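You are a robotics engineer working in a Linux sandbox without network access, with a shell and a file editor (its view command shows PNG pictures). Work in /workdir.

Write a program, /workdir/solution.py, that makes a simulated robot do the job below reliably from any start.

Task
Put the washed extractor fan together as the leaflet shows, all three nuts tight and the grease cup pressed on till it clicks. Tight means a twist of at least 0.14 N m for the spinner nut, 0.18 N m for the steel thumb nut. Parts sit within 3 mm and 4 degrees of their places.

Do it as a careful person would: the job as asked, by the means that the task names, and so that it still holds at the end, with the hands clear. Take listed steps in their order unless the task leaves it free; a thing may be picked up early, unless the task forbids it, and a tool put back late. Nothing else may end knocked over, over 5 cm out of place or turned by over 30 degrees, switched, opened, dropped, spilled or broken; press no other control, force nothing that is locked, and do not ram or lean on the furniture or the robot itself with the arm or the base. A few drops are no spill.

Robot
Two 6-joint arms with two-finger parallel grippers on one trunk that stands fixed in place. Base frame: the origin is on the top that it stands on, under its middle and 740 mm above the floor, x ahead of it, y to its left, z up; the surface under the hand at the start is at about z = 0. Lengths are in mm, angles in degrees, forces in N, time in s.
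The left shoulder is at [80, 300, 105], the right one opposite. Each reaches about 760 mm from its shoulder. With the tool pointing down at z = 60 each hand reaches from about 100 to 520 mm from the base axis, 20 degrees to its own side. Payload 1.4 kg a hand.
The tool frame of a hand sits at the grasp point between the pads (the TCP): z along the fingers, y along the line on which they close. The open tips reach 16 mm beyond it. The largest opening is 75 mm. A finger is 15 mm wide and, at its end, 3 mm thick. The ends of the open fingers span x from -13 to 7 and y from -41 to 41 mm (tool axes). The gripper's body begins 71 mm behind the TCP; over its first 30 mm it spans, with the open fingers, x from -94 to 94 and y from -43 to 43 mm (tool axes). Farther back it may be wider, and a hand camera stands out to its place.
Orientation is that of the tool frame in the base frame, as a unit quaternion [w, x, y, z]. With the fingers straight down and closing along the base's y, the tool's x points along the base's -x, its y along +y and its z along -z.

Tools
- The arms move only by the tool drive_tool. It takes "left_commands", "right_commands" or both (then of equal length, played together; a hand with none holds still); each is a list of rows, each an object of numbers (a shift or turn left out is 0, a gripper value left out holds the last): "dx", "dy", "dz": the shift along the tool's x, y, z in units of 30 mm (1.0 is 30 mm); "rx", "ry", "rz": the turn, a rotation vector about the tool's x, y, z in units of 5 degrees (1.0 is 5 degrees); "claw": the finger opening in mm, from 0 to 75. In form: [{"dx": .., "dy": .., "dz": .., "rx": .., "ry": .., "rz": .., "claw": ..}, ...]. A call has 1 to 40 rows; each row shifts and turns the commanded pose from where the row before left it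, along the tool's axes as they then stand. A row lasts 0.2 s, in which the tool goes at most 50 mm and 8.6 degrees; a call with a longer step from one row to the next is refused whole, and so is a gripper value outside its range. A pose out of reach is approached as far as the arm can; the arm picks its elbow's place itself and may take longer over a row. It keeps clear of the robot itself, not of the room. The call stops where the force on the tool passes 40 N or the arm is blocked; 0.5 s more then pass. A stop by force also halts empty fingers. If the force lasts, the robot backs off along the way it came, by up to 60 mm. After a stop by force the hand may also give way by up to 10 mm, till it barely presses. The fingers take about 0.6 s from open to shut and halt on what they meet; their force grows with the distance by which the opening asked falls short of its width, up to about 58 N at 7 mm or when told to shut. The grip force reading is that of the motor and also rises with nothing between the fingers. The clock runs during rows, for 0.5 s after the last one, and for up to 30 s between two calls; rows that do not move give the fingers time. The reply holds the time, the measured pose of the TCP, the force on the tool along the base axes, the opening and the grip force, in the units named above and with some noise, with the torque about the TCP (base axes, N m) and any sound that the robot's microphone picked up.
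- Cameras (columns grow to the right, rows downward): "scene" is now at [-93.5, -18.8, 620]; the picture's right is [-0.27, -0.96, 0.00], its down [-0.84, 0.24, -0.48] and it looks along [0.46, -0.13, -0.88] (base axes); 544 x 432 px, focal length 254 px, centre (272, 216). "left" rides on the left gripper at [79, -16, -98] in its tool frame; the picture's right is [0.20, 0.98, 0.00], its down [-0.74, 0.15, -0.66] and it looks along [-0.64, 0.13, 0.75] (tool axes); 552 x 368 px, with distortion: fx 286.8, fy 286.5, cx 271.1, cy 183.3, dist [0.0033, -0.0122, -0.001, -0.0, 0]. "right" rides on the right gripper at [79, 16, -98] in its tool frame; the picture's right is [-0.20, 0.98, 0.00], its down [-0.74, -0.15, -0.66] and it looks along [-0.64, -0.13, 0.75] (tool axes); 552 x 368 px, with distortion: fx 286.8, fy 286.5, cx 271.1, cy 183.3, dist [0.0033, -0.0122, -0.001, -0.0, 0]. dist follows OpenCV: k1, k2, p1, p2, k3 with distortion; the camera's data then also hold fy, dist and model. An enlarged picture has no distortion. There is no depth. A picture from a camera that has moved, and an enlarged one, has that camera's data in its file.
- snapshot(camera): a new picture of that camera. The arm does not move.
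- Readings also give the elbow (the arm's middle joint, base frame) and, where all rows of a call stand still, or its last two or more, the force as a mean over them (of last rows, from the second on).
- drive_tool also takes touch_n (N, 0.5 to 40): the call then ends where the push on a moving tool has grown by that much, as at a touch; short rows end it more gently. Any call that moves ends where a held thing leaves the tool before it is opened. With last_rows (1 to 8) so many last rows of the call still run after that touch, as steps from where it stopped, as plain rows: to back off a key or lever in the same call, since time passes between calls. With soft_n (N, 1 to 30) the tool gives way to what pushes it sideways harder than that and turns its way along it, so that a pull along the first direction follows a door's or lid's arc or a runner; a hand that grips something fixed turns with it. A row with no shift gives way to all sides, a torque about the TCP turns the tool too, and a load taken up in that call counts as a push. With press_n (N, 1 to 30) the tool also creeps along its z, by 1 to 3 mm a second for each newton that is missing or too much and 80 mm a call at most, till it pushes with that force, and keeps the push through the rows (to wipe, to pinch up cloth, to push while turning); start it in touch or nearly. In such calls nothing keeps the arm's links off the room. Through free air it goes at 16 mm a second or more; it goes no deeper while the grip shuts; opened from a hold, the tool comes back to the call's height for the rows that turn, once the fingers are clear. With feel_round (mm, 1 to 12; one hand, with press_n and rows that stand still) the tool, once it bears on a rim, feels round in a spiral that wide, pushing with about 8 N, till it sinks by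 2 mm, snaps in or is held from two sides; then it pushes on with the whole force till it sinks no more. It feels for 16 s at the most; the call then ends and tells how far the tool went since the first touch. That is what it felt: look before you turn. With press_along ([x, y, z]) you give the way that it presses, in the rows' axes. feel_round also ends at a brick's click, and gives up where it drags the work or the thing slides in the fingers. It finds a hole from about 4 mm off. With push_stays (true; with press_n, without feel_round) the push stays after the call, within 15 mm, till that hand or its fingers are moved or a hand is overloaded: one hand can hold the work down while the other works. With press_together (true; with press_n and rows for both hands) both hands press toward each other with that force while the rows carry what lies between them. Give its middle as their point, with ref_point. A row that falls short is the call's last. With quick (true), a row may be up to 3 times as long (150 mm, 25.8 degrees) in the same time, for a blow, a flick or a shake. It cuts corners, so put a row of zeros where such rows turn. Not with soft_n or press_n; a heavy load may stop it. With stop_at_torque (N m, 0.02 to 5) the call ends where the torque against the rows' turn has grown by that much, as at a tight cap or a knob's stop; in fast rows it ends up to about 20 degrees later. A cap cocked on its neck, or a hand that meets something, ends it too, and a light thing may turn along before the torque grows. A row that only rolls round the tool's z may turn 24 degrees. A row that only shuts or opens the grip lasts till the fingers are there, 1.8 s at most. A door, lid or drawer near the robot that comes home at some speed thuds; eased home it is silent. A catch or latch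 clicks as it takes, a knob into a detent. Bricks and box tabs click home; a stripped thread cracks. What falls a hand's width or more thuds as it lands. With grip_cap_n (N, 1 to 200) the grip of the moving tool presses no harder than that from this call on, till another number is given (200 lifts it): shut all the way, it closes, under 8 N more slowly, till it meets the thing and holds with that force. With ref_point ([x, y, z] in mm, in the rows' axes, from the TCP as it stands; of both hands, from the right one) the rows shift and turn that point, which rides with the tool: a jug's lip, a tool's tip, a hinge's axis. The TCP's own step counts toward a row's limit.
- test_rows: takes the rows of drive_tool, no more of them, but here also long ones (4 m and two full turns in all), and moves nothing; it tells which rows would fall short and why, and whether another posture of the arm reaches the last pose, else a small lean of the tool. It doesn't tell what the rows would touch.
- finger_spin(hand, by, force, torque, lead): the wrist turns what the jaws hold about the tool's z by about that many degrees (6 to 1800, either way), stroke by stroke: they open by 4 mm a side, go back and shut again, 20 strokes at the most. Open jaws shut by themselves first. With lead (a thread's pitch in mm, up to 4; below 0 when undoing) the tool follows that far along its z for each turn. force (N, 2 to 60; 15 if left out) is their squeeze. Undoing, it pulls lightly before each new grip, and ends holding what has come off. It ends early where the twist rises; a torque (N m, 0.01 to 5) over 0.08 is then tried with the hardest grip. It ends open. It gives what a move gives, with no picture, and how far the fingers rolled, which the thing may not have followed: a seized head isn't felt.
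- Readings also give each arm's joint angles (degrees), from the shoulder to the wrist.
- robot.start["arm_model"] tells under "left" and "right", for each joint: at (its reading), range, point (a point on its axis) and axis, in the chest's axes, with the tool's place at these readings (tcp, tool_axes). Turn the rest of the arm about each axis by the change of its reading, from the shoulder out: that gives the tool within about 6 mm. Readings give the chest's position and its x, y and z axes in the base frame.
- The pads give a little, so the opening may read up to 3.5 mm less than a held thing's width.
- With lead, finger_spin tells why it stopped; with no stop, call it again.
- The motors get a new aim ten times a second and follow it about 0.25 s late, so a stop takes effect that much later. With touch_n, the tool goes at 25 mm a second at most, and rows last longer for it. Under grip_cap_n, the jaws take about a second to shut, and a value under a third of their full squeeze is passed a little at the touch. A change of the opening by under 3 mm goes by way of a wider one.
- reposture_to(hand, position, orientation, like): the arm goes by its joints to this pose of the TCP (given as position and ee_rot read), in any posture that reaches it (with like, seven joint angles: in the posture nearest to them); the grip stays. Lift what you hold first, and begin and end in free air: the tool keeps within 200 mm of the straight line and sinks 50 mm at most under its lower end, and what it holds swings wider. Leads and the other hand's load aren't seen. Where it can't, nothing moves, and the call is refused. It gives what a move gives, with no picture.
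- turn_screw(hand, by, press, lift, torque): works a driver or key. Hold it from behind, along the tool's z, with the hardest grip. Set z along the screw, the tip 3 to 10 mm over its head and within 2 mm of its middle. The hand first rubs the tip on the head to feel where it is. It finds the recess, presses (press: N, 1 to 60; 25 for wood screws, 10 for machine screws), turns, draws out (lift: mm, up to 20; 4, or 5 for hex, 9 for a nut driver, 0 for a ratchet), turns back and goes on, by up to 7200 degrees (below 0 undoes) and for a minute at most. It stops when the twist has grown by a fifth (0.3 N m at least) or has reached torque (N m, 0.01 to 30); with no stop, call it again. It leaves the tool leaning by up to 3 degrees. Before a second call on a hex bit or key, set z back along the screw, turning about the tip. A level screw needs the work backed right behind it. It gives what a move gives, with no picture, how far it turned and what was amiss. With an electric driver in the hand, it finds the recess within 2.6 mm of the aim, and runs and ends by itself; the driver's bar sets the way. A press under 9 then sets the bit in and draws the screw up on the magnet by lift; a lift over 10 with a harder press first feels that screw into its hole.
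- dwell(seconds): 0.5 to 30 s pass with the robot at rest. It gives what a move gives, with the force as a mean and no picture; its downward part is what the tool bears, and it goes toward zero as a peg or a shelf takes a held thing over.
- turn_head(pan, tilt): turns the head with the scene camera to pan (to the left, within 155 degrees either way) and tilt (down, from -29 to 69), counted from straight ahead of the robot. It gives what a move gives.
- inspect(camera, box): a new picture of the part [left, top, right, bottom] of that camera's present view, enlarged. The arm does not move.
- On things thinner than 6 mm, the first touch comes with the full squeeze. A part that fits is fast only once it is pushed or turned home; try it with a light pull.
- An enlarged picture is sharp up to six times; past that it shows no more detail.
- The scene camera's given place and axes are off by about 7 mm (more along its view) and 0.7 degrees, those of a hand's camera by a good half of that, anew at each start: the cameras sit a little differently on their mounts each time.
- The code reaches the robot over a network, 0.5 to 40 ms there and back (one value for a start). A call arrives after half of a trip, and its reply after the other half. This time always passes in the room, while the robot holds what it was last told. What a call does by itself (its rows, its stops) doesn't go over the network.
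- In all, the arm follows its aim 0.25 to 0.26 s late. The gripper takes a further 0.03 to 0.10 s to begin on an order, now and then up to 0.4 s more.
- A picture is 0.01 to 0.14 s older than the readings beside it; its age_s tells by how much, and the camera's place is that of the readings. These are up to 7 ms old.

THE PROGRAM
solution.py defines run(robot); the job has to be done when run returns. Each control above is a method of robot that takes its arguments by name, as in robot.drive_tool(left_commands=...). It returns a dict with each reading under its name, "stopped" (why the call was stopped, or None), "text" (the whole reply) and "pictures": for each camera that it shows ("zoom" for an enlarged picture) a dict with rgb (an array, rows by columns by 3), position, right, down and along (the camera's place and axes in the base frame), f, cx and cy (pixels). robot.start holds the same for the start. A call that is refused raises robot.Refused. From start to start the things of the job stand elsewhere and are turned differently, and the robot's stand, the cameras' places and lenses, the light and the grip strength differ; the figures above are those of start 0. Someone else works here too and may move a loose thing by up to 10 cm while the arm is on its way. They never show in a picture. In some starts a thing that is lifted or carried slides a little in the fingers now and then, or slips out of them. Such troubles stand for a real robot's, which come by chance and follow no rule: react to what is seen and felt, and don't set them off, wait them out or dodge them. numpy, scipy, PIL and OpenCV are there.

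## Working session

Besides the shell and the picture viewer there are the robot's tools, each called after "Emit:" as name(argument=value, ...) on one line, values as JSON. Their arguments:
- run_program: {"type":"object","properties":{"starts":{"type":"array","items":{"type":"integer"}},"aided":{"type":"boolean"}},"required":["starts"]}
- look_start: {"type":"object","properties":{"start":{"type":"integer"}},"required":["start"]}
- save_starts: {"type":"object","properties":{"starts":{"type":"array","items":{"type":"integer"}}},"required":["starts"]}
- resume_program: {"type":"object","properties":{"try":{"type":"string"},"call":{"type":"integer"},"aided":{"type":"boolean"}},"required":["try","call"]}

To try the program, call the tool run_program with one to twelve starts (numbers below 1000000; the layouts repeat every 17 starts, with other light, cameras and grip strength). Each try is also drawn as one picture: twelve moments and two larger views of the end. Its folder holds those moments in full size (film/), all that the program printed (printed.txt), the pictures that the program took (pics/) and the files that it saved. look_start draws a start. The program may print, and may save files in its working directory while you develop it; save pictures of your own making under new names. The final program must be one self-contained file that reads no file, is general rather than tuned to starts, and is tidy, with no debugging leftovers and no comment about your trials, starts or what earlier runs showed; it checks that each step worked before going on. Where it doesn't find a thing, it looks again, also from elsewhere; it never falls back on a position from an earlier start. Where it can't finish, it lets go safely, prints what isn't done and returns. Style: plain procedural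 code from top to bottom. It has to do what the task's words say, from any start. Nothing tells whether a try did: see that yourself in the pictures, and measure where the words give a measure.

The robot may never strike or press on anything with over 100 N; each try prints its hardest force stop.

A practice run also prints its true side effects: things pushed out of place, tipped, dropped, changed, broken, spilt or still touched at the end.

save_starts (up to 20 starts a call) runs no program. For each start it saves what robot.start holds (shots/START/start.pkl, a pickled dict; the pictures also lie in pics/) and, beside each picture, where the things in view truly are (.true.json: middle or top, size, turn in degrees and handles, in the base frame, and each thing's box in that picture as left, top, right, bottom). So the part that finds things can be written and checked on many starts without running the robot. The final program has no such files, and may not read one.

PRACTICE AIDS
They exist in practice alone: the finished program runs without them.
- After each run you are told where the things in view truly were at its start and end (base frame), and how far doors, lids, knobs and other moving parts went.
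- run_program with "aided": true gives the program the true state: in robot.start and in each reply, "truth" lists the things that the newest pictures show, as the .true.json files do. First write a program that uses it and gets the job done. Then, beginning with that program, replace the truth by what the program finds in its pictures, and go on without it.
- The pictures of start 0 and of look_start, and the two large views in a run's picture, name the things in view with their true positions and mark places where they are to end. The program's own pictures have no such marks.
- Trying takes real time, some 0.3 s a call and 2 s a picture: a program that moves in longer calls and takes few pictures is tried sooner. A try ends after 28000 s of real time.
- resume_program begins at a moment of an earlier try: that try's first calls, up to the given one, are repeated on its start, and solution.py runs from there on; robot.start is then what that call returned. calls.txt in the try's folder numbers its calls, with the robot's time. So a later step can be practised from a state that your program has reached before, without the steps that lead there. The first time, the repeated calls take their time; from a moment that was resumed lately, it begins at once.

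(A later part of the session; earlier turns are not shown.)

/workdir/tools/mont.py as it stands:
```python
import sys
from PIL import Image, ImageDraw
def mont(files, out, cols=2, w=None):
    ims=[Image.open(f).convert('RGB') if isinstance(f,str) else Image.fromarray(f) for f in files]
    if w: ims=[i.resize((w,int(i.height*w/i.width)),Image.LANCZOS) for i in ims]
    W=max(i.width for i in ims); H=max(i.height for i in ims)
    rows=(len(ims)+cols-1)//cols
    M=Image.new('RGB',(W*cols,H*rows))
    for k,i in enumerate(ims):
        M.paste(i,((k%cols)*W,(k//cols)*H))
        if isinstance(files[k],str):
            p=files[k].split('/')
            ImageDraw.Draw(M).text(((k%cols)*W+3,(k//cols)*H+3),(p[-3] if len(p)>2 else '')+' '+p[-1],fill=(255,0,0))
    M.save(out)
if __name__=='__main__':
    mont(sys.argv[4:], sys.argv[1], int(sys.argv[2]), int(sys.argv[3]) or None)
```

Emit:
run_program(starts=[141,142,143,144,145,146,147,148,149,150,151,152], aided=true)

```text
start 141: the program ran to its end; ended at 1412 s after 1187 calls; force stops 0; side effects: none; picture: runs/040_start141/film.png
truly, at the start (base frame, mm): fan motor plate middle [302.0, 271.0, 68.0], turned 92.0 degrees; shaft spacer middle [168.0, 225.0, 13.0], turned -55.0 degrees; fan wheel middle [174.0, 512.0, 24.0], turned 54.0 degrees; fan cowl middle [458.0, 616.0, 53.0], turned 119.0 degrees; wire guard middle [419.0, -95.0, 18.0], turned 90.0 degrees; spinner nut middle [439.0, 225.0, 18.0], turned 17.0 degrees; steel thumb nut middle [288.0, -157.0, 16.0], turned -94.0 degrees; steel thumb nut middle [173.0, 96.0, 16.0], turned -120.0 degrees; grease cup middle [332.0, 444.0, 24.0], turned -161.0 degrees; blue prep board middle [322.0, 255.0, 4.0], turned -87.0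 degrees; fan leaflet middle [623.0, 227.0, 133.0], turned -88.0 degrees; orange t-shirt middle [284.0, -642.0, 10.0], its own corners (two of the hem, then the upper outer ends) [[492.0, -809.0, 2.0], [489.0, -501.0, 14.0], [261.0, -527.0, 12.0], [259.0, -774.0, 4.0]], the middle of its top edge [83.0, -627.0, 13.0], 63% lying open
truly, at the end (base frame, mm): fan motor plate middle [302.0, 271.0, 68.0], turned 92.0 degrees; fan wheel middle [304.0, 266.0, 70.0], turned -58.0 degrees; fan cowl middle [303.0, 271.0, 65.0], turned 65.0 degrees; wire guard middle [302.0, 270.0, 120.0], turned 91.0 degrees; spinner nut middle [302.0, 271.0, 97.0], turned 0.0 degrees; steel thumb nut middle [305.0, 172.0, 129.0], turned -44.0 degrees; steel thumb nut middle [299.0, 370.0, 123.0], turned -120.0 degrees; grease cup middle [332.0, 444.0, 24.0], turned -161.0 degrees; blue prep board middle [322.0, 255.0, 4.0], turned -87.0 degrees; fan leaflet middle [623.0, 227.0, 133.0], turned -88.0 degrees
Mishap: injected drop.
Fitted: spacer.
Mishap: injected drop.
Fitted: wheel.
Mishap: injected drop.
Fitted: spinner.
Mishap: injected drop.
Fitted: cowl.
Mishap: injected drop.
Fitted: guard.
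Mishap: injected drop.
Fitted: thumb 1.
Mishap: injected drop.
Mishap: the thumb 2 is not where it was.
Mishap: the thumb 2 has come off its thread.
Mishap: the thumb 2 has come off its thread.
Mishap: the thumb 2 has come off its thread.
Mishap: the thumb 2 has come off its thread.
CRASH

start 142: the program ran to its end; ended at 1493 s after 1215 calls; force stops 0; side effects: none; picture: runs/040_start142/film.png
truly, at the start (base frame, mm): fan motor plate middle [338.0, -188.0, 68.0], turned -90.0 degrees; shaft spacer middle [483.0, -275.0, 13.0], turned 25.0 degrees; fan wheel middle [360.0, 30.0, 24.0], turned -21.0 degrees; fan cowl middle [466.0, 248.0, 50.0], turned -141.0 degrees; wire guard middle [389.0, -540.0, 18.0], turned 104.0 degrees; spinner nut middle [194.0, -334.0, 18.0], turned 174.0 degrees; steel thumb nut middle [291.0, -374.0, 16.0], turned -60.0 degrees; steel thumb nut middle [66.0, -473.0, 8.0], turned 12.0 degrees; grease cup middle [182.0, -125.0, 24.0], turned -53.0 degrees; blue prep board middle [338.0, -188.0, 4.0], turned -90.0 degrees; fan leaflet middle [628.0, -170.0, 133.0], turned -92.0 degrees
truly, at the end (base frame, mm): fan motor plate middle [338.0, -188.0, 68.0], turned -90.0 degrees; fan wheel middle [342.0, -190.0, 70.0], turned -22.0 degrees; fan cowl middle [338.0, -187.0, 65.0], turned 129.0 degrees; wire guard middle [338.0, -188.0, 120.0], turned 90.0 degrees; spinner nut middle [338.0, -188.0, 97.0], turned 118.0 degrees; steel thumb nut middle [338.0, -287.0, 123.0], turned -21.0 degrees; steel thumb nut middle [338.0, -89.0, 123.0], turned 112.0 degrees; grease cup middle [338.0, -188.0, 131.0], turned -104.0 degrees
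Mishap: injected drop.
Fitted: spacer.
Mishap: the wheel is not where it was.
Mishap: injected drop.
Fitted: wheel.
Mishap: injected drop.
Fitted: spinner.
Mishap: injected drop.
Fitted: cowl.
Mishap: injected drop.
Fitted: guard.
Mishap: injected drop.
Fitted: thumb 1.
Mishap: injected drop.
Fitted: thumb 2.
Mishap: injected drop.
Fitted: cup.
The fan is put together.

start 143: the program ran to its end; ended at 1490 s after 1169 calls; force stops 0; side effects: none; picture: runs/040_start143/film.png
truly, at the start (base frame, mm): fan motor plate middle [369.0, 79.0, 68.0], turned -5.0 degrees; shaft spacer middle [172.0, -20.0, 13.0], turned 112.0 degrees; fan wheel middle [217.0, 318.0, 24.0], turned -35.0 degrees; fan cowl middle [440.0, 505.0, 52.0], turned -91.0 degrees; wire guard middle [433.0, -267.0, 18.0], turned -80.0 degrees; spinner nut middle [420.0, -102.0, 18.0], turned -75.0 degrees; steel thumb nut middle [163.0, 83.0, 16.0], turned 19.0 degrees; steel thumb nut middle [279.0, -241.0, 16.0], turned -38.0 degrees; grease cup middle [442.0, 344.0, 24.0], turned -157.0 degrees; blue prep board middle [321.0, 109.0, 4.0], turned -90.0 degrees; fan leaflet middle [627.0, 123.0, 133.0], turned -87.0 degrees
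truly, at the end (base frame, mm): fan motor plate middle [369.0, 79.0, 68.0], turned -5.0 degrees; fan wheel middle [370.0, 76.0, 70.0], turned -66.0 degrees; fan cowl middle [370.0, 80.0, 65.0], turned -172.0 degrees; wire guard middle [370.0, 79.0, 120.0], turned -5.0 degrees; spinner nut middle [369.0, 79.0, 97.0], turned -98.0 degrees; steel thumb nut middle [468.0, 71.0, 123.0], turned 46.0 degrees; steel thumb nut middle [270.0, 87.0, 123.0], turned -59.0 degrees; grease cup middle [370.0, 79.0, 131.0], turned -175.0 degrees
Mishap: injected drop.
Fitted: spacer.
Mishap: injected drop.
Fitted: wheel.
Mishap: injected drop.
Fitted: spinner.
Mishap: injected drop.
Fitted: cowl.
Mishap: injected drop.
Fitted: guard.
Mishap: injected drop.
Fitted: thumb 1.
Mishap: injected drop.
Fitted: thumb 2.
Mishap: injected drop.
Fitted: cup.
The fan is put together.

start 144: the program ran to its end; ended at 1893 s after 1372 calls; force stops 0; side effects: none; picture: runs/040_start144/film.png
truly, at the start (base frame, mm): fan motor plate middle [246.0, 70.0, 68.0], turned 167.0 degrees; shaft spacer middle [363.0, -86.0, 13.0], turned 17.0 degrees; fan wheel middle [227.0, 358.0, 24.0], turned 143.0 degrees; fan cowl middle [466.0, 465.0, 53.0], turned 23.0 degrees; wire guard middle [349.0, -258.0, 18.0], turned 83.0 degrees; spinner nut middle [437.0, 15.0, 18.0], turned 133.0 degrees; steel thumb nut middle [170.0, -120.0, 16.0], turned -169.0 degrees; steel thumb nut middle [174.0, -188.0, 16.0], turned 110.0 degrees; grease cup middle [386.0, 292.0, 24.0], turned 46.0 degrees; blue prep board middle [325.0, 93.0, 4.0], turned -91.0 degrees; fan leaflet middle [631.0, 42.0, 133.0], turned -89.0 degrees
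truly, at the end (base frame, mm): fan motor plate middle [246.0, 71.0, 68.0], turned 167.0 degrees; fan wheel middle [250.0, 73.0, 70.0], turned 37.0 degrees; fan cowl middle [246.0, 71.0, 65.0], turned -45.0 degrees; wire guard middle [247.0, 72.0, 120.0], turned 167.0 degrees; spinner nut middle [246.0, 71.0, 97.0], turned -137.0 degrees; steel thumb nut middle [343.0, 49.0, 123.0], turned 151.0 degrees; steel thumb nut middle [149.0, 93.0, 123.0], turned -33.0 degrees; grease cup middle [247.0, 72.0, 131.0], turned -84.0 degrees
Mishap: injected drop.
Fitted: spacer.
Mishap: injected drop.
Fitted: wheel.
Mishap: injected drop.
Fitted: spinner.
Mishap: injected drop.
Fitted: cowl.
Mishap: injected drop.
Fitted: guard.
Mishap: injected drop.
Mishap: stopped in row 1 (right hand): the held thing left the tool; the commanded pose is now the measured one.
Fitted: thumb 1.
Mishap: injected drop.
Fitted: thumb 2.
Mishap: injected drop.
Fitted: cup.
The fan is put together.

start 145: the program ran to its end; ended at 1614 s after 1286 calls; force stops 0; side effects: none; picture: runs/040_start145/film.png
truly, at the start (base frame, mm): fan motor plate middle [386.0, 228.0, 68.0], turned -174.0 degrees; shaft spacer middle [129.0, 71.0, 5.0], turned 117.0 degrees; fan wheel middle [171.0, 452.0, 23.0], turned 171.0 degrees; fan cowl middle [502.0, 593.0, 51.0], turned -127.0 degrees; wire guard middle [418.0, -131.0, 18.0], turned -16.0 degrees; spinner nut middle [144.0, 186.0, 10.0], turned -15.0 degrees; steel thumb nut middle [223.0, -46.0, 16.0], turned -32.0 degrees; steel thumb nut middle [217.0, -121.0, 16.0], turned -46.0 degrees; grease cup middle [467.0, 425.0, 24.0], turned 13.0 degrees; blue prep board middle [338.0, 212.0, 4.0], turned -90.0 degrees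; fan leaflet middle [630.0, 236.0, 133.0], turned -89.0 degrees; orange t-shirt middle [284.0, -642.0, 10.0], its own corners (two of the hem, then the upper outer ends) [[492.0, -809.0, 2.0], [489.0, -501.0, 14.0], [261.0, -527.0, 12.0], [259.0, -774.0, 4.0]], the middle of its top edge [83.0, -627.0, 13.0], 63% lying open
truly, at the end (base frame, mm): fan motor plate middle [386.0, 228.0, 68.0], turned -174.0 degrees; fan wheel middle [387.0, 233.0, 70.0], turned 80.0 degrees; fan cowl middle [387.0, 229.0, 65.0], turned -143.0 degrees; wire guard middle [387.0, 228.0, 120.0], turned 6.0 degrees; spinner nut middle [386.0, 228.0, 97.0], turned -39.0 degrees; steel thumb nut middle [288.0, 218.0, 123.0], turned 11.0 degrees; steel thumb nut middle [485.0, 238.0, 123.0], turned -70.0 degrees; grease cup middle [387.0, 228.0, 131.0], turned 7.0 degrees
Mishap: injected drop.
Fitted: spacer.
Mishap: injected drop.
Fitted: wheel.
Mishap: injected drop.
Fitted: spinner.
Mishap: injected drop.
Fitted: cowl.
Mishap: injected drop.
Mishap: stopped in row 8 (left hand): the held thing left the tool; the commanded pose is now the measured one.
Fitted: guard.
Mishap: injected drop.
Fitted: thumb 1.
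Mishap: injected drop.
Mishap: stopped in row 13 (left hand): the held thing left the tool; the commanded pose is now the measured one.
Fitted: thumb 2.
Mishap: injected drop.
Fitted: cup.
The fan is put together.

start 146: the program ran to its end; ended at 1439 s after 1140 calls; force stops 9, the hardest at 56 N; side effects: hf nut is still touched; picture: runs/040_start146/film.png
truly, at the start (base frame, mm): fan motor plate middle [375.0, 206.0, 68.0], turned 179.0 degrees; shaft spacer middle [237.0, -160.0, 13.0], turned 132.0 degrees; fan wheel middle [218.0, 417.0, 24.0], turned 23.0 degrees; fan cowl middle [486.0, 587.0, 53.0], turned 78.0 degrees; wire guard middle [449.0, -159.0, 18.0], turned -4.0 degrees; spinner nut middle [34.0, -85.0, 10.0], turned -91.0 degrees; steel thumb nut middle [294.0, 49.0, 16.0], turned 112.0 degrees; steel thumb nut middle [220.0, 116.0, 16.0], turned -127.0 degrees; grease cup middle [470.0, 415.0, 24.0], turned -163.0 degrees; blue prep board middle [345.0, 215.0, 4.0], turned -89.0 degrees; fan leaflet middle [624.0, 212.0, 133.0], turned -90.0 degrees; orange t-shirt middle [284.0, -642.0, 10.0], its own corners (two of the hem, then the upper outer ends) [[492.0, -809.0, 2.0], [489.0, -501.0, 14.0], [261.0, -527.0, 12.0], [259.0, -774.0, 4.0]], the middle of its top edge [83.0, -627.0, 13.0], 63% lying open
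truly, at the end (base frame, mm): fan motor plate middle [489.0, 192.0, 125.0], turned 167.0 degrees; fan wheel middle [492.0, 188.0, 124.0], turned -62.0 degrees; fan cowl middle [487.0, 192.0, 122.0], turned 2.0 degrees; wire guard middle [526.0, 185.0, 160.0], turned -14.0 degrees; spinner nut middle [509.0, 189.0, 144.0], turned -128.0 degrees; steel thumb nut middle [461.0, 201.0, 234.0], turned 130.0 degrees; steel thumb nut middle [242.0, 46.0, 20.0], turned 39.0 degrees; grease cup middle [470.0, 415.0, 24.0], turned -163.0 degrees; fan leaflet middle [654.0, 203.0, 133.0], turned -90.0 degrees; blue prep board middle [344.0, 214.0, 4.0], turned -90.0 degrees
Mishap: injected drop.
Fitted: spacer.
Mishap: injected drop.
Mishap: the wheel is not where it was.
Fitted: wheel.
Mishap: injected drop.
Fitted: spinner.
Mishap: injected drop.
Fitted: cowl.
Mishap: injected drop.
Fitted: guard.
Mishap: injected drop.
Fitted: thumb 1.
Mishap: injected drop.
Mishap: stopped in row 32 (left hand): the force on the tool passed its limit at 42 N (the readings are from after the stop); the commanded pose is now the measured one.
While backing off: stopped in row 8 (left hand): the held thing left the tool; the commanded pose is now the measured one.
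Mishap: the thumb 2 is not where it was.
Mishap: stopped in row 10 (left hand): the force on the tool passed its limit at 41 N (the readings are from after the stop); the commanded pose is now the measured one.
While backing off: stopped in row 12 (left hand): the force on the tool passed its limit at 55 N (the readings are from after the stop); the commanded pose is now the measured one.
While backing off: stopped in row 6 (left hand): the force on the tool passed its limit at 56 N (the readings are from after the stop); the commanded pose is now the measured one.
While backing off: stopped in row 6 (left hand): the force on the tool passed its limit at 50 N (the readings are from after the stop); the commanded pose is now the measured one.
While backing off: stopped in row 14 (left hand): the force on the tool passed its limit at 45 N (the readings are from after the stop); the commanded pose is now the measured one.
Mishap: stopped in row 8 (left hand): the force on the tool passed its limit at 40 N (the readings are from after the stop); the commanded pose is now the measured one.
Mishap: stopped in row 8 (left hand): the force on the tool passed its limit at 42 N (the readings are from after the stop); the commanded pose is now the measured one.
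CRASH

start 147: the program ran to its end; ended at 1917 s after 1422 calls; force stops 0; side effects: none; picture: runs/040_start147/film.png
truly, at the start (base frame, mm): fan motor plate middle [338.0, 62.0, 68.0], turned -90.0 degrees; shaft spacer middle [202.0, -190.0, 13.0], turned -54.0 degrees; fan wheel middle [228.0, 349.0, 24.0], turned -88.0 degrees; fan cowl middle [462.0, 497.0, 50.0], turned 28.0 degrees; wire guard middle [424.0, -337.0, 18.0], turned 168.0 degrees; spinner nut middle [171.0, -15.0, 16.0], turned -54.0 degrees; steel thumb nut middle [193.0, -135.0, 16.0], turned -15.0 degrees; steel thumb nut middle [235.0, -353.0, 16.0], turned -170.0 degrees; grease cup middle [440.0, 296.0, 24.0], turned 135.0 degrees; blue prep board middle [338.0, 62.0, 4.0], turned -90.0 degrees; fan leaflet middle [621.0, 101.0, 133.0], turned -91.0 degrees
truly, at the end (base frame, mm): fan motor plate middle [338.0, 62.0, 68.0], turned -90.0 degrees; fan wheel middle [333.0, 64.0, 70.0], turned 176.0 degrees; fan cowl middle [339.0, 61.0, 65.0], turned -30.0 degrees; wire guard middle [339.0, 62.0, 120.0], turned -90.0 degrees; spinner nut middle [338.0, 62.0, 97.0], turned -17.0 degrees; steel thumb nut middle [338.0, -37.0, 123.0], turned -155.0 degrees; steel thumb nut middle [338.0, 161.0, 123.0], turned -63.0 degrees; grease cup middle [339.0, 62.0, 131.0], turned 137.0 degrees
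Mishap: injected drop.
Fitted: spacer.
Mishap: injected drop.
Fitted: wheel.
Mishap: injected drop.
Fitted: spinner.
Mishap: injected drop.
Fitted: cowl.
Mishap: injected drop.
Fitted: guard.
Mishap: injected drop.
Fitted: thumb 1.
Mishap: the thumb 2 is not where it was.
Mishap: injected drop.
Fitted: thumb 2.
Mishap: injected drop.
Fitted: cup.
The fan is put together.

start 148: the program ran to its end; ended at 2598 s after 1046 calls; force stops 0; side effects: none; picture: runs/040_start148/film.png
truly, at the start (base frame, mm): fan motor plate middle [274.0, 200.0, 68.0], turned 20.0 degrees; shaft spacer middle [188.0, -96.0, 13.0], turned 2.0 degrees; fan wheel middle [174.0, 483.0, 24.0], turned -135.0 degrees; fan cowl middle [415.0, 525.0, 53.0], turned 97.0 degrees; wire guard middle [410.0, -196.0, 18.0], turned -7.0 degrees; spinner nut middle [179.0, -163.0, 18.0], turned -114.0 degrees; steel thumb nut middle [261.0, -224.0, 16.0], turned 102.0 degrees; steel thumb nut middle [288.0, -59.0, 16.0], turned -47.0 degrees; grease cup middle [408.0, 375.0, 24.0], turned 3.0 degrees; blue prep board middle [325.0, 201.0, 4.0], turned -89.0 degrees; fan leaflet middle [619.0, 168.0, 133.0], turned -91.0 degrees; orange t-shirt middle [284.0, -642.0, 10.0], its own corners (two of the hem, then the upper outer ends) [[492.0, -809.0, 2.0], [489.0, -501.0, 14.0], [261.0, -527.0, 12.0], [259.0, -774.0, 4.0]], the middle of its top edge [83.0, -627.0, 13.0], 63% lying open
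truly, at the end (base frame, mm): fan motor plate middle [273.0, 200.0, 68.0], turned 20.0 degrees; fan wheel middle [271.0, 204.0, 70.0], turned 134.0 degrees; fan cowl middle [273.0, 201.0, 65.0], turned 52.0 degrees; wire guard middle [380.0, 110.0, 71.0], turned -124.0 degrees; spinner nut middle [273.0, 200.0, 97.0], turned -8.0 degrees; steel thumb nut middle [261.0, -224.0, 16.0], turned 102.0 degrees; steel thumb nut middle [288.0, -59.0, 16.0], turned -47.0 degrees; grease cup middle [406.0, 359.0, 24.0], turned 0.0 degrees; blue prep board middle [324.0, 201.0, 4.0], turned -89.0 degrees; fan leaflet middle [619.0, 168.0, 133.0], turned -91.0 degrees
Mishap: injected drop.
Fitted: spacer.
Mishap: injected drop.
Fitted: wheel.
Mishap: injected drop.
Fitted: spinner.
Mishap: injected drop.
Fitted: cowl.
Mishap: injected drop.
Mishap: the guard is not found.
Mishap: the guard is not where it was.
Mishap: the guard is not where it was.
Mishap: stopped in row 8 (left hand): the held thing left the tool; the commanded pose is now the measured one.
CRASH

start 149: the program ran to its end; ended at 1579 s after 1288 calls; force stops 0; side effects: none; picture: runs/040_start149/film.png
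truly, at the start (base frame, mm): fan motor plate middle [344.0, -179.0, 68.0], turned -90.0 degrees; fan wheel middle [273.0, 39.0, 24.0], turned -90.0 degrees; fan cowl middle [440.0, 261.0, 51.0], turned -103.0 degrees; wire guard middle [402.0, -479.0, 18.0], turned -90.0 degrees; spinner nut middle [182.0, -602.0, 18.0], turned -73.0 degrees; steel thumb nut middle [126.0, -453.0, 8.0], turned -7.0 degrees; grease cup middle [194.0, -71.0, 24.0], turned -79.0 degrees; blue prep board middle [344.0, -179.0, 4.0], turned -90.0 degrees; fan leaflet middle [629.0, -132.0, 133.0], turned -90.0 degrees
truly, at the end (base frame, mm): fan motor plate middle [344.0, -179.0, 68.0], turned -90.0 degrees; fan wheel middle [341.0, -182.0, 70.0], turned -124.0 degrees; fan cowl middle [344.0, -178.0, 65.0], turned 172.0 degrees; wire guard middle [344.0, -178.0, 120.0], turned -90.0 degrees; spinner nut middle [344.0, -179.0, 97.0], turned 1.0 degrees; steel thumb nut middle [344.0, -80.0, 123.0], turned 32.0 degrees; steel thumb nut middle [343.0, -278.0, 123.0], turned -96.0 degrees; grease cup middle [344.0, -178.0, 131.0], turned -174.0 degrees
Mishap: injected drop.
Fitted: spacer.
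Mishap: injected drop.
Fitted: wheel.
Mishap: injected drop.
Mishap: stopped in row 19 (right hand): the held thing left the tool; the commanded pose is now the measured one.
Fitted: spinner.
Mishap: injected drop.
Fitted: cowl.
Mishap: injected drop.
Fitted: guard.
Mishap: injected drop.
Mishap: the thumb 1 has left the fingers.
While backing off: stopped in row 1 (right hand): the held thing left the tool; the commanded pose is now the measured one.
Fitted: thumb 1.
Mishap: injected drop.
Fitted: thumb 2.
Mishap: injected drop.
Fitted: cup.
The fan is put together.

start 150: the program ran to its end; ended at 5820 s after 3001 calls; force stops 0; side effects: none; picture: runs/040_start150/film.png
truly, at the start (base frame, mm): fan motor plate middle [300.0, -198.0, 68.0], turned 159.0 degrees; shaft spacer middle [120.0, -532.0, 5.0], turned -36.0 degrees; fan wheel middle [188.0, 68.0, 24.0], turned 63.0 degrees; fan cowl middle [488.0, 188.0, 52.0], turned -110.0 degrees; wire guard middle [400.0, -593.0, 18.0], turned -97.0 degrees; spinner nut middle [261.0, -518.0, 18.0], turned 4.0 degrees; steel thumb nut middle [494.0, -426.0, 16.0], turned 57.0 degrees; steel thumb nut middle [142.0, -451.0, 8.0], turned 17.0 degrees; grease cup middle [481.0, 38.0, 24.0], turned 92.0 degrees; blue prep board middle [338.0, -188.0, 4.0], turned -90.0 degrees
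truly, at the end (base frame, mm): fan motor plate middle [300.0, -198.0, 68.0], turned 159.0 degrees; fan wheel middle [305.0, -198.0, 70.0], turned 0.0 degrees; fan cowl middle [301.0, -198.0, 65.0], turned 175.0 degrees; wire guard middle [299.0, -197.0, 120.0], turned -21.0 degrees; steel thumb nut middle [160.0, -266.0, 12.0], turned -67.0 degrees; grease cup middle [138.0, -14.0, 16.0], turned 174.0 degrees; blue prep board middle [338.0, -188.0, 4.0], turned -90.0 degrees
Mishap: injected drop.
Fitted: spacer.
Mishap: injected drop.
Fitted: wheel.
Mishap: injected drop.
Fitted: spinner.
Mishap: injected drop.
Fitted: cowl.
Mishap: injected drop.
Fitted: guard.
Mishap: injected drop.
Mishap: no hand can take the thumb 1.
Mishap: no hand can take the thumb 1.
Mishap: no hand can take the thumb 1.
Mishap: no hand can take the thumb 1.
Mishap: no hand can take the thumb 1.
CRASH

start 151: the program ran to its end; ended at 1484 s after 892 calls; force stops 0; side effects: none; picture: runs/040_start151/film.png
truly, at the start (base frame, mm): fan motor plate middle [338.0, 112.0, 68.0], turned -90.0 degrees; shaft spacer middle [143.0, 98.0, 5.0], turned -7.0 degrees; fan wheel middle [280.0, 327.0, 24.0], turned -90.0 degrees; fan cowl middle [499.0, 488.0, 52.0], turned -94.0 degrees; wire guard middle [382.0, -271.0, 18.0], turned -72.0 degrees; spinner nut middle [414.0, -61.0, 18.0], turned 13.0 degrees; steel thumb nut middle [169.0, -229.0, 11.0], turned 155.0 degrees; steel thumb nut middle [161.0, 42.0, 11.0], turned 90.0 degrees; grease cup middle [451.0, 320.0, 24.0], turned 174.0 degrees; blue prep board middle [338.0, 112.0, 4.0], turned -90.0 degrees; fan leaflet middle [614.0, 102.0, 133.0], turned -90.0 degrees
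truly, at the end (base frame, mm): fan motor plate middle [338.0, 112.0, 68.0], turned -90.0 degrees; fan wheel middle [338.0, 108.0, 70.0], turned -84.0 degrees; fan cowl middle [499.0, 488.0, 52.0], turned -94.0 degrees; wire guard middle [382.0, -271.0, 18.0], turned -72.0 degrees; steel thumb nut middle [169.0, -229.0, 11.0], turned 155.0 degrees; steel thumb nut middle [161.0, 42.0, 11.0], turned 90.0 degrees; grease cup middle [451.0, 320.0, 24.0], turned 174.0 degrees; blue prep board middle [338.0, 112.0, 4.0], turned -90.0 degrees; fan leaflet middle [614.0, 102.0, 133.0], turned -90.0 degrees
Mishap: injected drop.
Fitted: spacer.
Mishap: injected drop.
Fitted: wheel.
Mishap: the spinner is not where it was.
Mishap: injected drop.
Mishap: the spinner is not where it was.
Mishap: the spinner is not found.
Mishap: the spinner is not found.
CRASH

start 152: the program ran to its end; ended at 1480 s after 1200 calls; force stops 0; side effects: none; picture: runs/040_start152/film.png
truly, at the start (base frame, mm): fan motor plate middle [359.0, 126.0, 68.0], turned -73.0 degrees; shaft spacer middle [182.0, 258.0, 13.0], turned -76.0 degrees; fan wheel middle [205.0, 440.0, 24.0], turned 143.0 degrees; fan cowl middle [450.0, 499.0, 53.0], turned 28.0 degrees; wire guard middle [396.0, -157.0, 18.0], turned -90.0 degrees; spinner nut middle [227.0, -158.0, 18.0], turned -166.0 degrees; steel thumb nut middle [177.0, 84.0, 16.0], turned -135.0 degrees; steel thumb nut middle [269.0, -267.0, 16.0], turned -118.0 degrees; grease cup middle [386.0, 309.0, 24.0], turned -88.0 degrees; blue prep board middle [335.0, 143.0, 4.0], turned -90.0 degrees; fan leaflet middle [622.0, 98.0, 133.0], turned -89.0 degrees
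truly, at the end (base frame, mm): fan motor plate middle [359.0, 126.0, 68.0], turned -73.0 degrees; fan wheel middle [362.0, 130.0, 70.0], turned 70.0 degrees; fan cowl middle [360.0, 126.0, 65.0], turned -35.0 degrees; wire guard middle [359.0, 126.0, 120.0], turned -73.0 degrees; spinner nut middle [359.0, 126.0, 97.0], turned -93.0 degrees; steel thumb nut middle [389.0, 32.0, 123.0], turned -118.0 degrees; steel thumb nut middle [330.0, 220.0, 123.0], turned 43.0 degrees; grease cup middle [359.0, 126.0, 131.0], turned -96.0 degrees
Mishap: injected drop.
Fitted: spacer.
Mishap: injected drop.
Fitted: wheel.
Mishap: injected drop.
Fitted: spinner.
Mishap: injected drop.
Fitted: cowl.
Mishap: injected drop.
Fitted: guard.
Mishap: injected drop.
Fitted: thumb 1.
Mishap: injected drop.
Fitted: thumb 2.
Mishap: injected drop.
Fitted: cup.
The fan is put together.
```

```bash
cd /workdir; cp dev/final_033.py solution.py; f=runs/040_start141/log.txt; n=$(grep -n "TROUBLE.*come off" $f | head -1 | cut -d: -f1); sed -n $((n-6)),\$p $f | grep -E "measure|   at |TROUBLE|strokes|resync" | cut -c1-270 | sed 's/ F \[.*w / w /' | head -24
```

```text
[1076 1326s] measure thumb 2 [-0.77 -0.16  0.81 -0.21 -0.35 -0.05 -0.98  0.91  2.3  -0.25 -0.62 -0.    0.07 -2.37  0.16  0.55  0.37 -0.25] ((0.89 1.00) (0.98 0.05) (0.91 1.00) (0.92 0.12) (0.86 0.95) (0.94 0.14) (0.72 0.13))
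[1076 1326s]    at P[ 0.58 -1.61  8.18] z[-0.001, 0.022, 1.0] h-49.8 w 38.60 T (((305.00 172.00 129.00) -44.00 0) ((299.00 370.00 123.00) -120.00 0)) (((302.00 271.00 68.00) 92.00 0))
[1076 1326s] strokes left 320 120 0.00
[1083 1334s] measure thumb 2 [-0.61  0.43  0.21 -0.09  0.12  0.45  1.11  0.09 -1.32 -0.62 -0.1  -0.    0.13 -2.23  0.    0.55  0.34 -0.31] ((0.88 1.00) (0.33 0.04) (0.85 1.00) (0.62 0.08) (0.67 0.53) (0.90 0.14) (0.78 0.09))
[1083 1334s]    at P[ 1.36 -2.43  6.88] z[0.007, 0.03, 1.0] h-49.8 w 41.60 T (((305.00 172.00 129.00) -44.00 0) ((299.00 370.00 123.00) -120.00 0)) (((302.00 271.00 68.00) 92.00 0))
[1083 1334s] TROUBLE RuntimeError('the thumb 2 has come off its thread') install:1937 > screw_down:1824
[1106 1352s] resync [-0.34  0.18 -0.01  0.52  0.28  0.01] [-0.12  0.49  0.08  0.39  0.28 -0.31]
[1110 1352s] measure thumb 2 [-1.15 -0.34  0.56 -0.13  0.16  0.13  0.02  0.7  -0.32  0.92  0.69 -0.   -0.08 -2.17  0.12  0.65  0.47 -0.54] ((0.94 1.00) (0.12 0.03) (0.92 1.00) (0.52 0.08) (0.84 0.94) (0.94 0.14) (0.74 0.11))
[1110 1352s]    at P[ 0.91 -1.95  7.34] z[0.0, 0.021, 1.0] h-49.8 w 43.50 T (((305.00 172.00 129.00) -44.00 0) ((299.00 370.00 123.00) -120.00 0)) (((302.00 271.00 68.00) 92.00 0))
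[1110 1352s] strokes left 320 120 0.00
[1117 1359s] measure thumb 2 [-0.61  0.29  0.2  -0.07  0.11  0.45  0.71  0.05 -0.47 -0.84 -0.23  0.    0.1  -2.21  0.02  0.56  0.35 -0.31] ((0.88 1.00) (0.32 0.04) (0.82 1.00) (0.62 0.08) (0.73 0.53) (0.94 0.14) (0.79 0.09))
[1117 1359s]    at P[ 1.41 -2.47  6.88] z[0.009, 0.034, 0.999] h-49.8 w 41.40 T (((305.00 172.00 129.00) -44.00 0) ((299.00 370.00 123.00) -120.00 0)) (((302.00 271.00 68.00) 92.00 0))
[1117 1359s] TROUBLE RuntimeError('the thumb 2 has come off its thread') install:1937 > screw_down:1824
[1144 1377s] measure thumb 2 [-1.06 -0.77  0.51 -0.13  0.06  0.14  0.12  0.72 -0.39  1.05  0.71 -0.   -0.08 -2.18  0.1   0.66  0.45 -0.53] ((0.92 1.00) (0.10 0.03) (0.94 1.00) (0.56 0.08) (0.86 0.92) (0.92 0.14) (0.69 0.11))
[1144 1377s]    at P[ 0.88 -2.    7.34] z[0.003, 0.022, 1.0] h-49.8 w 44.50 T (((305.00 172.00 129.00) -44.00 0) ((299.00 370.00 123.00) -120.00 0)) (((302.00 271.00 68.00) 92.00 0))
[1144 1377s] strokes left 320 120 0.00
[1151 1384s] measure thumb 2 [-0.64  0.52  0.31 -0.15  0.11  0.48  0.68  0.09 -0.54 -0.41 -0.32 -0.    0.1  -2.21 -0.01  0.57  0.36 -0.29] ((0.90 1.00) (0.35 0.04) (0.79 1.00) (0.62 0.08) (0.71 0.50) (0.92 0.14) (0.76 0.09))
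[1151 1384s]    at P[ 1.38 -2.47  6.81] z[0.005, 0.031, 0.999] h-49.8 w 42.20 T (((305.00 172.00 129.00) -44.00 0) ((299.00 370.00 123.00) -120.00 0)) (((302.00 271.00 68.00) 92.00 0))
[1151 1384s] TROUBLE RuntimeError('the thumb 2 has come off its thread') install:1937 > screw_down:1824
[1174 1404s] resync [-0.2   0.39 -0.01  0.2   0.1  -0.  ] [-0.26  0.34  0.17  0.3   0.26 -0.06]
[1178 1404s] measure thumb 2 [-1.17 -0.3   0.76 -0.17  0.1   0.11 -0.01  0.73 -0.29  0.88  0.8  -0.   -0.05 -2.19  0.06  0.66  0.45 -0.54] ((0.94 1.00) (0.07 0.03) (0.94 1.00) (0.49 0.08) (0.84 0.92) (0.91 0.14) (0.71 0.11))
[1178 1404s]    at P[ 0.94 -1.92  7.36] z[0.001, 0.02, 1.0] h-49.8 w 44.30 T (((305.00 172.00 129.00) -44.00 0) ((299.00 370.00 123.00) -120.00 0)) (((302.00 271.00 68.00) 92.00 0))
[1178 1404s] strokes left 320 120 0.00
[1185 1411s] measure thumb 2 [-0.45  0.3   0.33 -0.09  0.05  0.44  0.67  0.01 -0.53 -0.76 -0.23 -0.    0.1  -2.22 -0.01  0.57  0.35 -0.31] ((0.90 1.00) (0.33 0.04) (0.81 1.00) (0.62 0.08) (0.68 0.50) (0.91 0.14) (0.76 0.09))
```

```bash
cd /workdir; f=runs/040_start146/log.txt; n=$(grep -n "INJECT thumb 2" $f | head -1 | cut -d: -f1); sed -n $n,\$p $f | grep -v -E "  try |  again |SAVE" | cut -c1-230 | sed 's/ F \[.*w / w /' | head -60; ls runs/040_start146/dbg | tail -22
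```

```text
[1038 1308s] INJECT thumb 2 10 10
[1039 1312s]    ! drive_tool stopped in row 9 (left hand): the force on the tool passed its limit at 40 N (the readings are from after the stop); the commanded pose is now the measured one (stops so far: 1, the hardest at 40 N sto
[1040 1313s]    ! drive_tool None (stops so far: 1, the hardest at 40 N)
[1040 1313s] TROUBLE RuntimeError('injected drop') install:1928 > put_on:1745 > offer:1736 > hover:890 > travel:880 > follow:684 > drive:670 > demand:27
[1043 1313s]    ! drive_tool None (stops so far: 1, the hardest at 40 N)
[1044 1315s]    ! drive_tool None (stops so far: 1, the hardest at 40 N)
[1045 1317s]    ! drive_tool None (stops so far: 1, the hardest at 40 N)
[1046 1318s]    ! reposture_to None (stops so far: 1, the hardest at 40 N)
[1046 1318s] resync [-0.05 -0.73  2.28 -0.1  -0.52  0.01] [ 1.75  5.4   0.93 -8.34  4.89 -0.06]
[1047 1318s] hold thumb 2 [ 2.59  0.2  -0.79 -1.01 24.25  0.67] 0.94 (-6.96 48.76 50.63 49.03) 24.70 (((419.00 185.00 199.00) 121.00 28) ((243.00 46.00 20.00) 39.00 90))
[1048 1321s]    ! drive_tool None (stops so far: 1, the hardest at 40 N)
[1049 1322s]    ! reposture_to None (stops so far: 1, the hardest at 40 N)
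[1050 1322s] hold thumb 2 [  7.22   0.42  -5.16   0.82 -22.78  -1.07] 0.82 (-6.91 24.08 24.41 23.52) 24.70 (((354.00 186.00 133.00) 125.00 5) ((243.00 46.00 20.00) 39.00 90))
[1051 1330s]    ! drive_tool stopped in row 32 (left hand): the force on the tool passed its limit at 42 N (the readings are from after the stop); the commanded pose is now the measured one (stops so far: 2, the hardest at 42 N st
[1051 1330s] TROUBLE RuntimeError('stopped in row 32 (left hand): the force on the tool passed its limit at 42 N (the readings are from after the stop); the commanded pose is now the measured one') install:1928 > put_on:1749 > gli
[1054 1331s]    ! drive_tool None (stops so far: 2, the hardest at 42 N)
[1055 1332s]    ! drive_tool None (stops so far: 2, the hardest at 42 N)
[1056 1335s]    ! drive_tool stopped in row 8 (left hand): the held thing left the tool; the commanded pose is now the measured one (stops so far: 2, the hardest at 42 N stopped in row 8 (left hand): the held thing left the tool; 
[1056 1335s] TROUBLE backing off stopped in row 8 (left hand): the held thing left the tool; the commanded pose is now the measured one
[1057 1336s]    ! reposture_to None (stops so far: 2, the hardest at 42 N)
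[1058 1337s]    ! drive_tool None (stops so far: 2, the hardest at 42 N)
[1059 1338s]    ! drive_tool None (stops so far: 2, the hardest at 42 N)
[1060 1339s]    ! drive_tool None (stops so far: 2, the hardest at 42 N)
[1061 1344s]    ! drive_tool None (stops so far: 2, the hardest at 42 N)
[1073 1344s] plate (0.03 0.32 -180.35) (0.81 0.34 239.48) P[-53.27  31.07   0.86] z[0.001, 0.008, 1.0] h6.4 (((431.00 175.00 66.00) -175.00 1))
[1073 1344s]   new thumb 2 [426. 226.  12.] (0.93 1.00 0.93 P[317.34 178.14 126.6 ] z[0.005, -0.009, 1.0] h-0.0)
[1073 1344s]   new thumb 2 [666. 364.  12.] (0.47 1.00 0.28 P[645.86 358.32  20.53] z[0.183, 0.281, -0.942] h-58.9)
[1073 1344s]   new thumb 2 [381.37 175.01 122.45] (0.59 1.00 0.27 P[352.29 155.44 143.87] z[-0.035, 0.408, 0.912] h0.8)
[1073 1344s] found thumb 2 P[317.34 178.14 126.6 ] z[0.005, -0.009, 1.0] h-0.0 (((334.00 166.00 123.00) 131.00 1) ((243.00 46.00 20.00) 39.00 90))
[1074 1344s] locate thumb 2 (0.95 0.97 0.74 P[318.04 178.27 125.48] z[0.01, -0.004, 1.0] h-0.0) (((334.00 166.00 123.00) 131.00 1) ((243.00 46.00 20.00) 39.00 90))
[1074 1344s] plan thumb 2 left 2.80 P[311.47 180.67 146.51] z[0.388, -0.141, -0.911] h160.0
[1075 1362s]    ! drive_tool None (stops so far: 2, the hardest at 42 N)
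[1076 1365s]    ! drive_tool None (stops so far: 2, the hardest at 42 N)
[1077 1366s]    ! drive_tool None (stops so far: 2, the hardest at 42 N)
[1078 1367s]    ! reposture_to None (stops so far: 2, the hardest at 42 N)
[1078 1367s] resync [-0.32  0.67 -0.02  0.01  0.19  0.2 ] [-0.24  0.35 -0.11 -0.28  0.4   0.37]
[1079 1367s] sight thumb 2 (0.56 0.84 -0.00 P[319.   184.49 121.77] z[0.065, -0.003, 0.998] h0.0) (((334.00 166.00 123.00) 131.00 1) ((243.00 46.00 20.00) 39.00 90))
[1079 1367s] TROUBLE RuntimeError('the thumb 2 is not where it was') install:1925 > fetch:1913 > pick:1569 > sight:1532
[1082 1370s]    ! drive_tool None (stops so far: 2, the hardest at 42 N)
[1083 1371s]    ! drive_tool None (stops so far: 2, the hardest at 42 N)
[1084 1373s]    ! drive_tool None (stops so far: 2, the hardest at 42 N)
[1085 1377s]    ! drive_tool None (stops so far: 2, the hardest at 42 N)
[1097 1377s]   new thumb 2 [426. 226.  12.] (0.95 0.98 0.94 P[318.12 178.45 125.79] z[0.001, -0.011, 1.0] h-0.0)
[1097 1377s]   new thumb 2 [666. 364.  12.] (0.54 1.00 0.26 P[645.73 354.82  20.01] z[0.389, 0.196, -0.9] h-117.5)
[1097 1377s]   new thumb 2 [381.37 175.01 122.45] (0.61 1.00 0.31 P[366.59 160.78 129.2 ] z[-0.091, 0.344, 0.935] h2.0)
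[1097 1377s] found thumb 2 P[318.12 178.45 125.79] z[0.001, -0.011, 1.0] h-0.0 (((334.00 166.00 123.00) 131.00 1) ((243.00 46.00 20.00) 39.00 90))
[1098 1377s] locate thumb 2 (0.94 0.95 0.74 P[318.59 178.52 124.86] z[0.007, -0.004, 1.0] h-0.0) (((334.00 166.00 123.00) 131.00 1) ((243.00 46.00 20.00) 39.00 90))
[1098 1377s] plan thumb 2 left 2.38 P[311.53 178.43 145.87] z[0.416, 0.004, -0.909] h179.9
[1099 1393s]    ! drive_tool None (stops so far: 2, the hardest at 42 N)
[1100 1395s]    ! drive_tool None (stops so far: 2, the hardest at 42 N)
[1101 1397s]    ! drive_tool None (stops so far: 2, the hardest at 42 N)
[1102 1397s]    ! reposture_to None (stops so far: 2, the hardest at 42 N)
[1103 1397s] sight thumb 2 (0.78 0.71 0.19 P[322.31 182.51 118.64] z[0.053, 0.006, 0.999] h0.0) (((334.00 166.00 123.00) 131.00 1) ((243.00 46.00 20.00) 39.00 90))
[1104 1400s]    ! drive_tool None (stops so far: 2, the hardest at 42 N)
[1105 1400s] sight thumb 2 (0.92 0.63 0.22 P[322.6  182.34 116.77] z[0.057, -0.002, 0.998] h0.0) (((334.00 166.00 123.00) 131.00 1) ((243.00 46.00 20.00) 39.00 90))
[1106 1403s]    ! drive_tool None (stops so far: 2, the hardest at 42 N)
[1107 1403s]    ! drive_tool None (stops so far: 2, the hardest at 42 N)
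[1108 1404s]    ! drive_tool None (stops so far: 2, the hardest at 42 N)
[1108 1404s]    settle 2 [ 0.07 -0.26  0.29]
[1108 1404s] grasp thumb 2 [0.19 0.26 0.24] (-0.70 0.50 0.30) [-30.31  -5.21 106.77  57.18  11.3   21.1 ]
0890_90_measurethumb1.jpg
0907_91_measurethumb1.jpg
0914_92_measurethumb1.jpg
1011_93_measurethumb1.jpg
1025_94_locatethumb2.jpg
1030_95_sightthumb2.jpg
1032_96_sightthumb2.jpg
1038_97_holdthumb2.jpg
1042_trouble.jpg
1047_98_holdthumb2.jpg
1050_99_holdthumb2.jpg
1053_trouble.jpg
1074_100_locatethumb2.jpg
1079_101_sightthumb2.jpg
1081_trouble.jpg
1098_102_locatethumb2.jpg
1103_103_sightthumb2.jpg
1105_104_sightthumb2.jpg
1111_105_holdthumb2.jpg
1114_trouble.jpg
1131_trouble.jpg
1136_trouble.jpg
```

```bash
cd /workdir; f=runs/040_start146/log.txt; n=$(grep -n "INJECT thumb 1" $f | head -1 | cut -d: -f1); m=$(grep -n "INJECT thumb 2" $f | head -1 | cut -d: -f1); sed -n $n,${m}p $f | grep -v -E "  again |SAVE|stroke |tighten|settle|   at |measure|  try thumb 1" | cut -c1-220 | head -60; cd runs/040_start146/dbg; python3 ../../../tools/mont.py /tmp/a.png 3 500 1025_94* 1030_95* 1038_97*
```

```text
[808 975s] INJECT thumb 1 8 9
[809 979s]    ! drive_tool None (heard: thud)
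[810 980s] TROUBLE RuntimeError('injected drop') install:1928 > put_on:1745 > offer:1736 > hover:890 > travel:880 > follow:684 > drive:670 > demand:27
[829 989s] gone thumb 1 (0.38 1.00 -0.15 P[258.76 218.05 121.95] z[0.006, 0.001, 1.0] h49.9)
[829 989s] found thumb 1 P[212.19  45.2   24.53] z[0.005, -0.006, -1.0] h-73.7 (((294.00 50.00 16.00) 113.00 0) ((218.00 32.00 16.00) 30.00 180))
[830 989s] locate thumb 1 (0.74 1.00 0.74 P[210.55  44.88  27.55] z[0.02, -0.017, -1.0] h179.9) (((294.00 50.00 16.00) 113.00 0) ((218.00 32.00 16.00) 30.00 180))
[830 989s] plan thumb 1 None 0 None
[830 989s] move thumb 1 left P[ 4.81 -0.07  5.25] z[-0.643, -0.0, 0.766] h-132.4 P[235.06  65.89  24.86] z[0.618, -0.736, -0.276] h-121.8
[834 1008s] resync [-0.23  0.32 -0.02  0.27 -0.01 -0.  ] [-0.28  0.33  0.27  0.25  0.62 -0.49]
[835 1008s] sight thumb 1 (0.97 1.00 0.71 P[210.27  45.74  25.02] z[0.025, -0.021, -0.999] h-73.8) (((294.00 50.00 16.00) 113.00 0) ((218.00 32.00 16.00) 30.00 180))
[837 1011s] sight thumb 1 (0.99 1.00 1.07 P[210.4   45.32  24.9 ] z[0.005, -0.014, -1.0] h-73.7) (((294.00 50.00 16.00) 113.00 0) ((218.00 32.00 16.00) 30.00 180))
[840 1015s] grasp thumb 1 [ 0.9   0.1  -1.67] (-0.50 -0.10 2.80) [-83.63  35.38  97.22  70.03  32.69 -56.09]
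[843 1018s] hold thumb 1 [ 0.44  0.3   0.21 -0.26  0.62 -0.35] 1.00 (87.56 67.45 71.63 66.57) 24.50 (((294.00 50.00 16.00) 113.00 0) ((217.00 33.00 34.00) 30.00 180))
[845 1024s] resync [-0.09  0.21  0.32 -0.39  0.    0.1 ] [ 0.1   0.35  0.61 -0.71 -0.36  0.37]
[847 1026s] put down thumb 1 P[235.    65.84  24.06] z[0.625, -0.73, -0.275] h33.6
[863 1036s] gone thumb 1 (0.43 1.00 -0.02 P[222.99  64.37  23.81] z[0.601, -0.737, -0.308] h31.6)
[863 1036s] found thumb 1 P[288.65  64.93   8.02] z[-0.014, 0.003, 1.0] h0.0 (((294.00 50.00 16.00) 113.00 0) ((243.00 46.00 20.00) 39.00 90))
[864 1036s] locate thumb 1 (0.84 1.00 0.66 P[288.28  64.85   8.49] z[-0.023, 0.0, 1.0] h0.0) (((294.00 50.00 16.00) 113.00 0) ((243.00 46.00 20.00) 39.00 90))
[864 1036s] plan thumb 1 left 3.23 P[285.61  67.    28.7 ] z[0.156, -0.112, -0.981] h139.8
[868 1048s] resync [-0.19  0.6   0.   -0.    0.01 -0.  ] [-0.28  0.37 -0.29  0.14  0.5   0.26]
[869 1048s] sight thumb 1 (0.91 1.00 0.50 P[288.12  65.87   8.22] z[-0.01, -0.018, 1.0] h-0.0) (((294.00 50.00 16.00) 113.00 0) ((243.00 46.00 20.00) 39.00 90))
[871 1050s] sight thumb 1 (0.96 1.00 0.46 P[287.08  66.04   9.69] z[0.01, -0.013, 1.0] h0.0) (((294.00 50.00 16.00) 113.00 0) ((243.00 46.00 20.00) 39.00 90))
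[874 1058s] grasp thumb 1 [ 0.74 -0.22  0.65] (-0.90 0.10 0.30) [-47.77  18.21 104.29  46.98   1.42   0.5 ]
[877 1061s] hold thumb 1 [-0.67 -0.06  0.88  0.15 -0.23 -0.02] 1.00 (44.21 44.21 37.61 35.70) 24.70 (((293.00 51.00 34.00) 113.00 0) ((243.00 46.00 20.00) 39.00 90))
[880 1066s] hold thumb 1 [-0.32 -0.07  0.7   0.06 -1.54  0.02] 0.94 (38.56 38.56 35.98 30.69) 24.70 (((276.00 208.00 160.00) 162.00 1) ((243.00 46.00 20.00) 39.00 90))
[907 1083s] strokes left 240 40 0.00
[1024 1276s]   try thumb 2 [230.  58.  12.] (0.31 1.00 -0.16 P[230.2   58.38   8.17] z[-0.001, 0.005, 1.0] h0.0)
[1024 1276s]   try thumb 2 [-26. -22.  12.] (0.42 1.00 -0.16 P[-21.59 -32.69   5.63] z[0.035, 0.744, 0.667] h-0.2)
[1024 1276s]   try thumb 2 [-22.  42.  12.] (0.58 1.00 -0.10 P[-20.    51.39  13.93] z[-0.217, -0.973, -0.073] h-14.0)
[1024 1276s]   try thumb 2 [266. 136.  12.] (0.51 1.00 0.00 P[258.24 136.75  34.  ] z[0.028, -0.985, -0.171] h2.7)
[1024 1276s]   try thumb 2 [14.  8. 12.] (0.27 1.00 -0.35 P[11.48  4.19 -0.01] z[-0.002, 0.013, 1.0] h0.0)
[1024 1276s]   try thumb 2 [502. 164.  12.] (0.56 0.93 -0.08 P[485.66 162.47  13.45] z[0.619, -0.065, 0.782] h-0.4)
[1024 1276s]   try thumb 2 [12. 36. 12.] (0.58 1.00 -0.17 P[15.53 42.54 13.94] z[-0.327, -0.942, -0.076] h-21.7)
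[1024 1276s]   try thumb 2 [24. 34. 12.] (0.36 1.00 -0.22 P[27.43 34.68 -0.01] z[-0.009, -0.014, 1.0] h-0.0)
[1024 1276s]   new thumb 2 [230.  58.  12.] (0.43 1.00 0.08 P[236.09  59.64   1.14] z[-0.178, -0.141, 0.974] h0.1)
[1024 1276s]   new thumb 2 [352. 276.  12.] (0.95 0.89 0.92 P[264.89 221.81 118.42] z[-0.026, -0.026, 0.999] h-0.0)
[1024 1276s]   new thumb 2 [403.2  250.61 121.9 ] (0.62 1.00 0.10 P[402.99 250.87 119.36] z[0.447, 0.521, 0.727] h-8.3)
[1024 1276s] found thumb 2 P[264.89 221.81 118.42] z[-0.026, -0.026, 0.999] h-0.0 (((275.00 208.00 123.00) 128.00 0) ((243.00 46.00 20.00) 39.00 90))
[1025 1276s] locate thumb 2 (0.98 0.88 0.79 P[264.88 221.76 118.29] z[-0.027, -0.022, 0.999] h-0.0) (((275.00 208.00 123.00) 128.00 0) ((243.00 46.00 20.00) 39.00 90))
[1025 1276s] plan thumb 2 left 3.07 P[260.31 218.98 139.08] z[0.25, 0.151, -0.956] h-150.1
[1030 1298s] sight thumb 2 (0.98 0.49 0.35 P[265.9  222.26 116.42] z[-0.002, -0.003, 1.0] h0.0) (((275.00 208.00 123.00) 128.00 0) ((243.00 46.00 20.00) 39.00 90))
[1032 1300s] sight thumb 2 (1.00 0.36 0.11 P[265.31 221.43 116.49] z[-0.003, 0.006, 1.0] h0.0) (((275.00 208.00 123.00) 128.00 0) ((243.00 46.00 20.00) 39.00 90))
[1035 1305s] grasp thumb 2 [-0.04  0.08 -0.16] (-1.80 0.00 -0.20) [-26.39 -11.31 110.65  71.47  13.2   48.2 ]
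[1038 1308s] hold thumb 2 [-2.05 -0.13  2.61  0.23 -0.55 -0.  ] 0.91 (24.82 24.82 19.17 27.89) 24.70 (((276.00 207.00 124.00) 128.00 0) ((243.00 46.00 20.00) 39.00 90))
[1038 1308s] INJECT thumb 2 10 10
```

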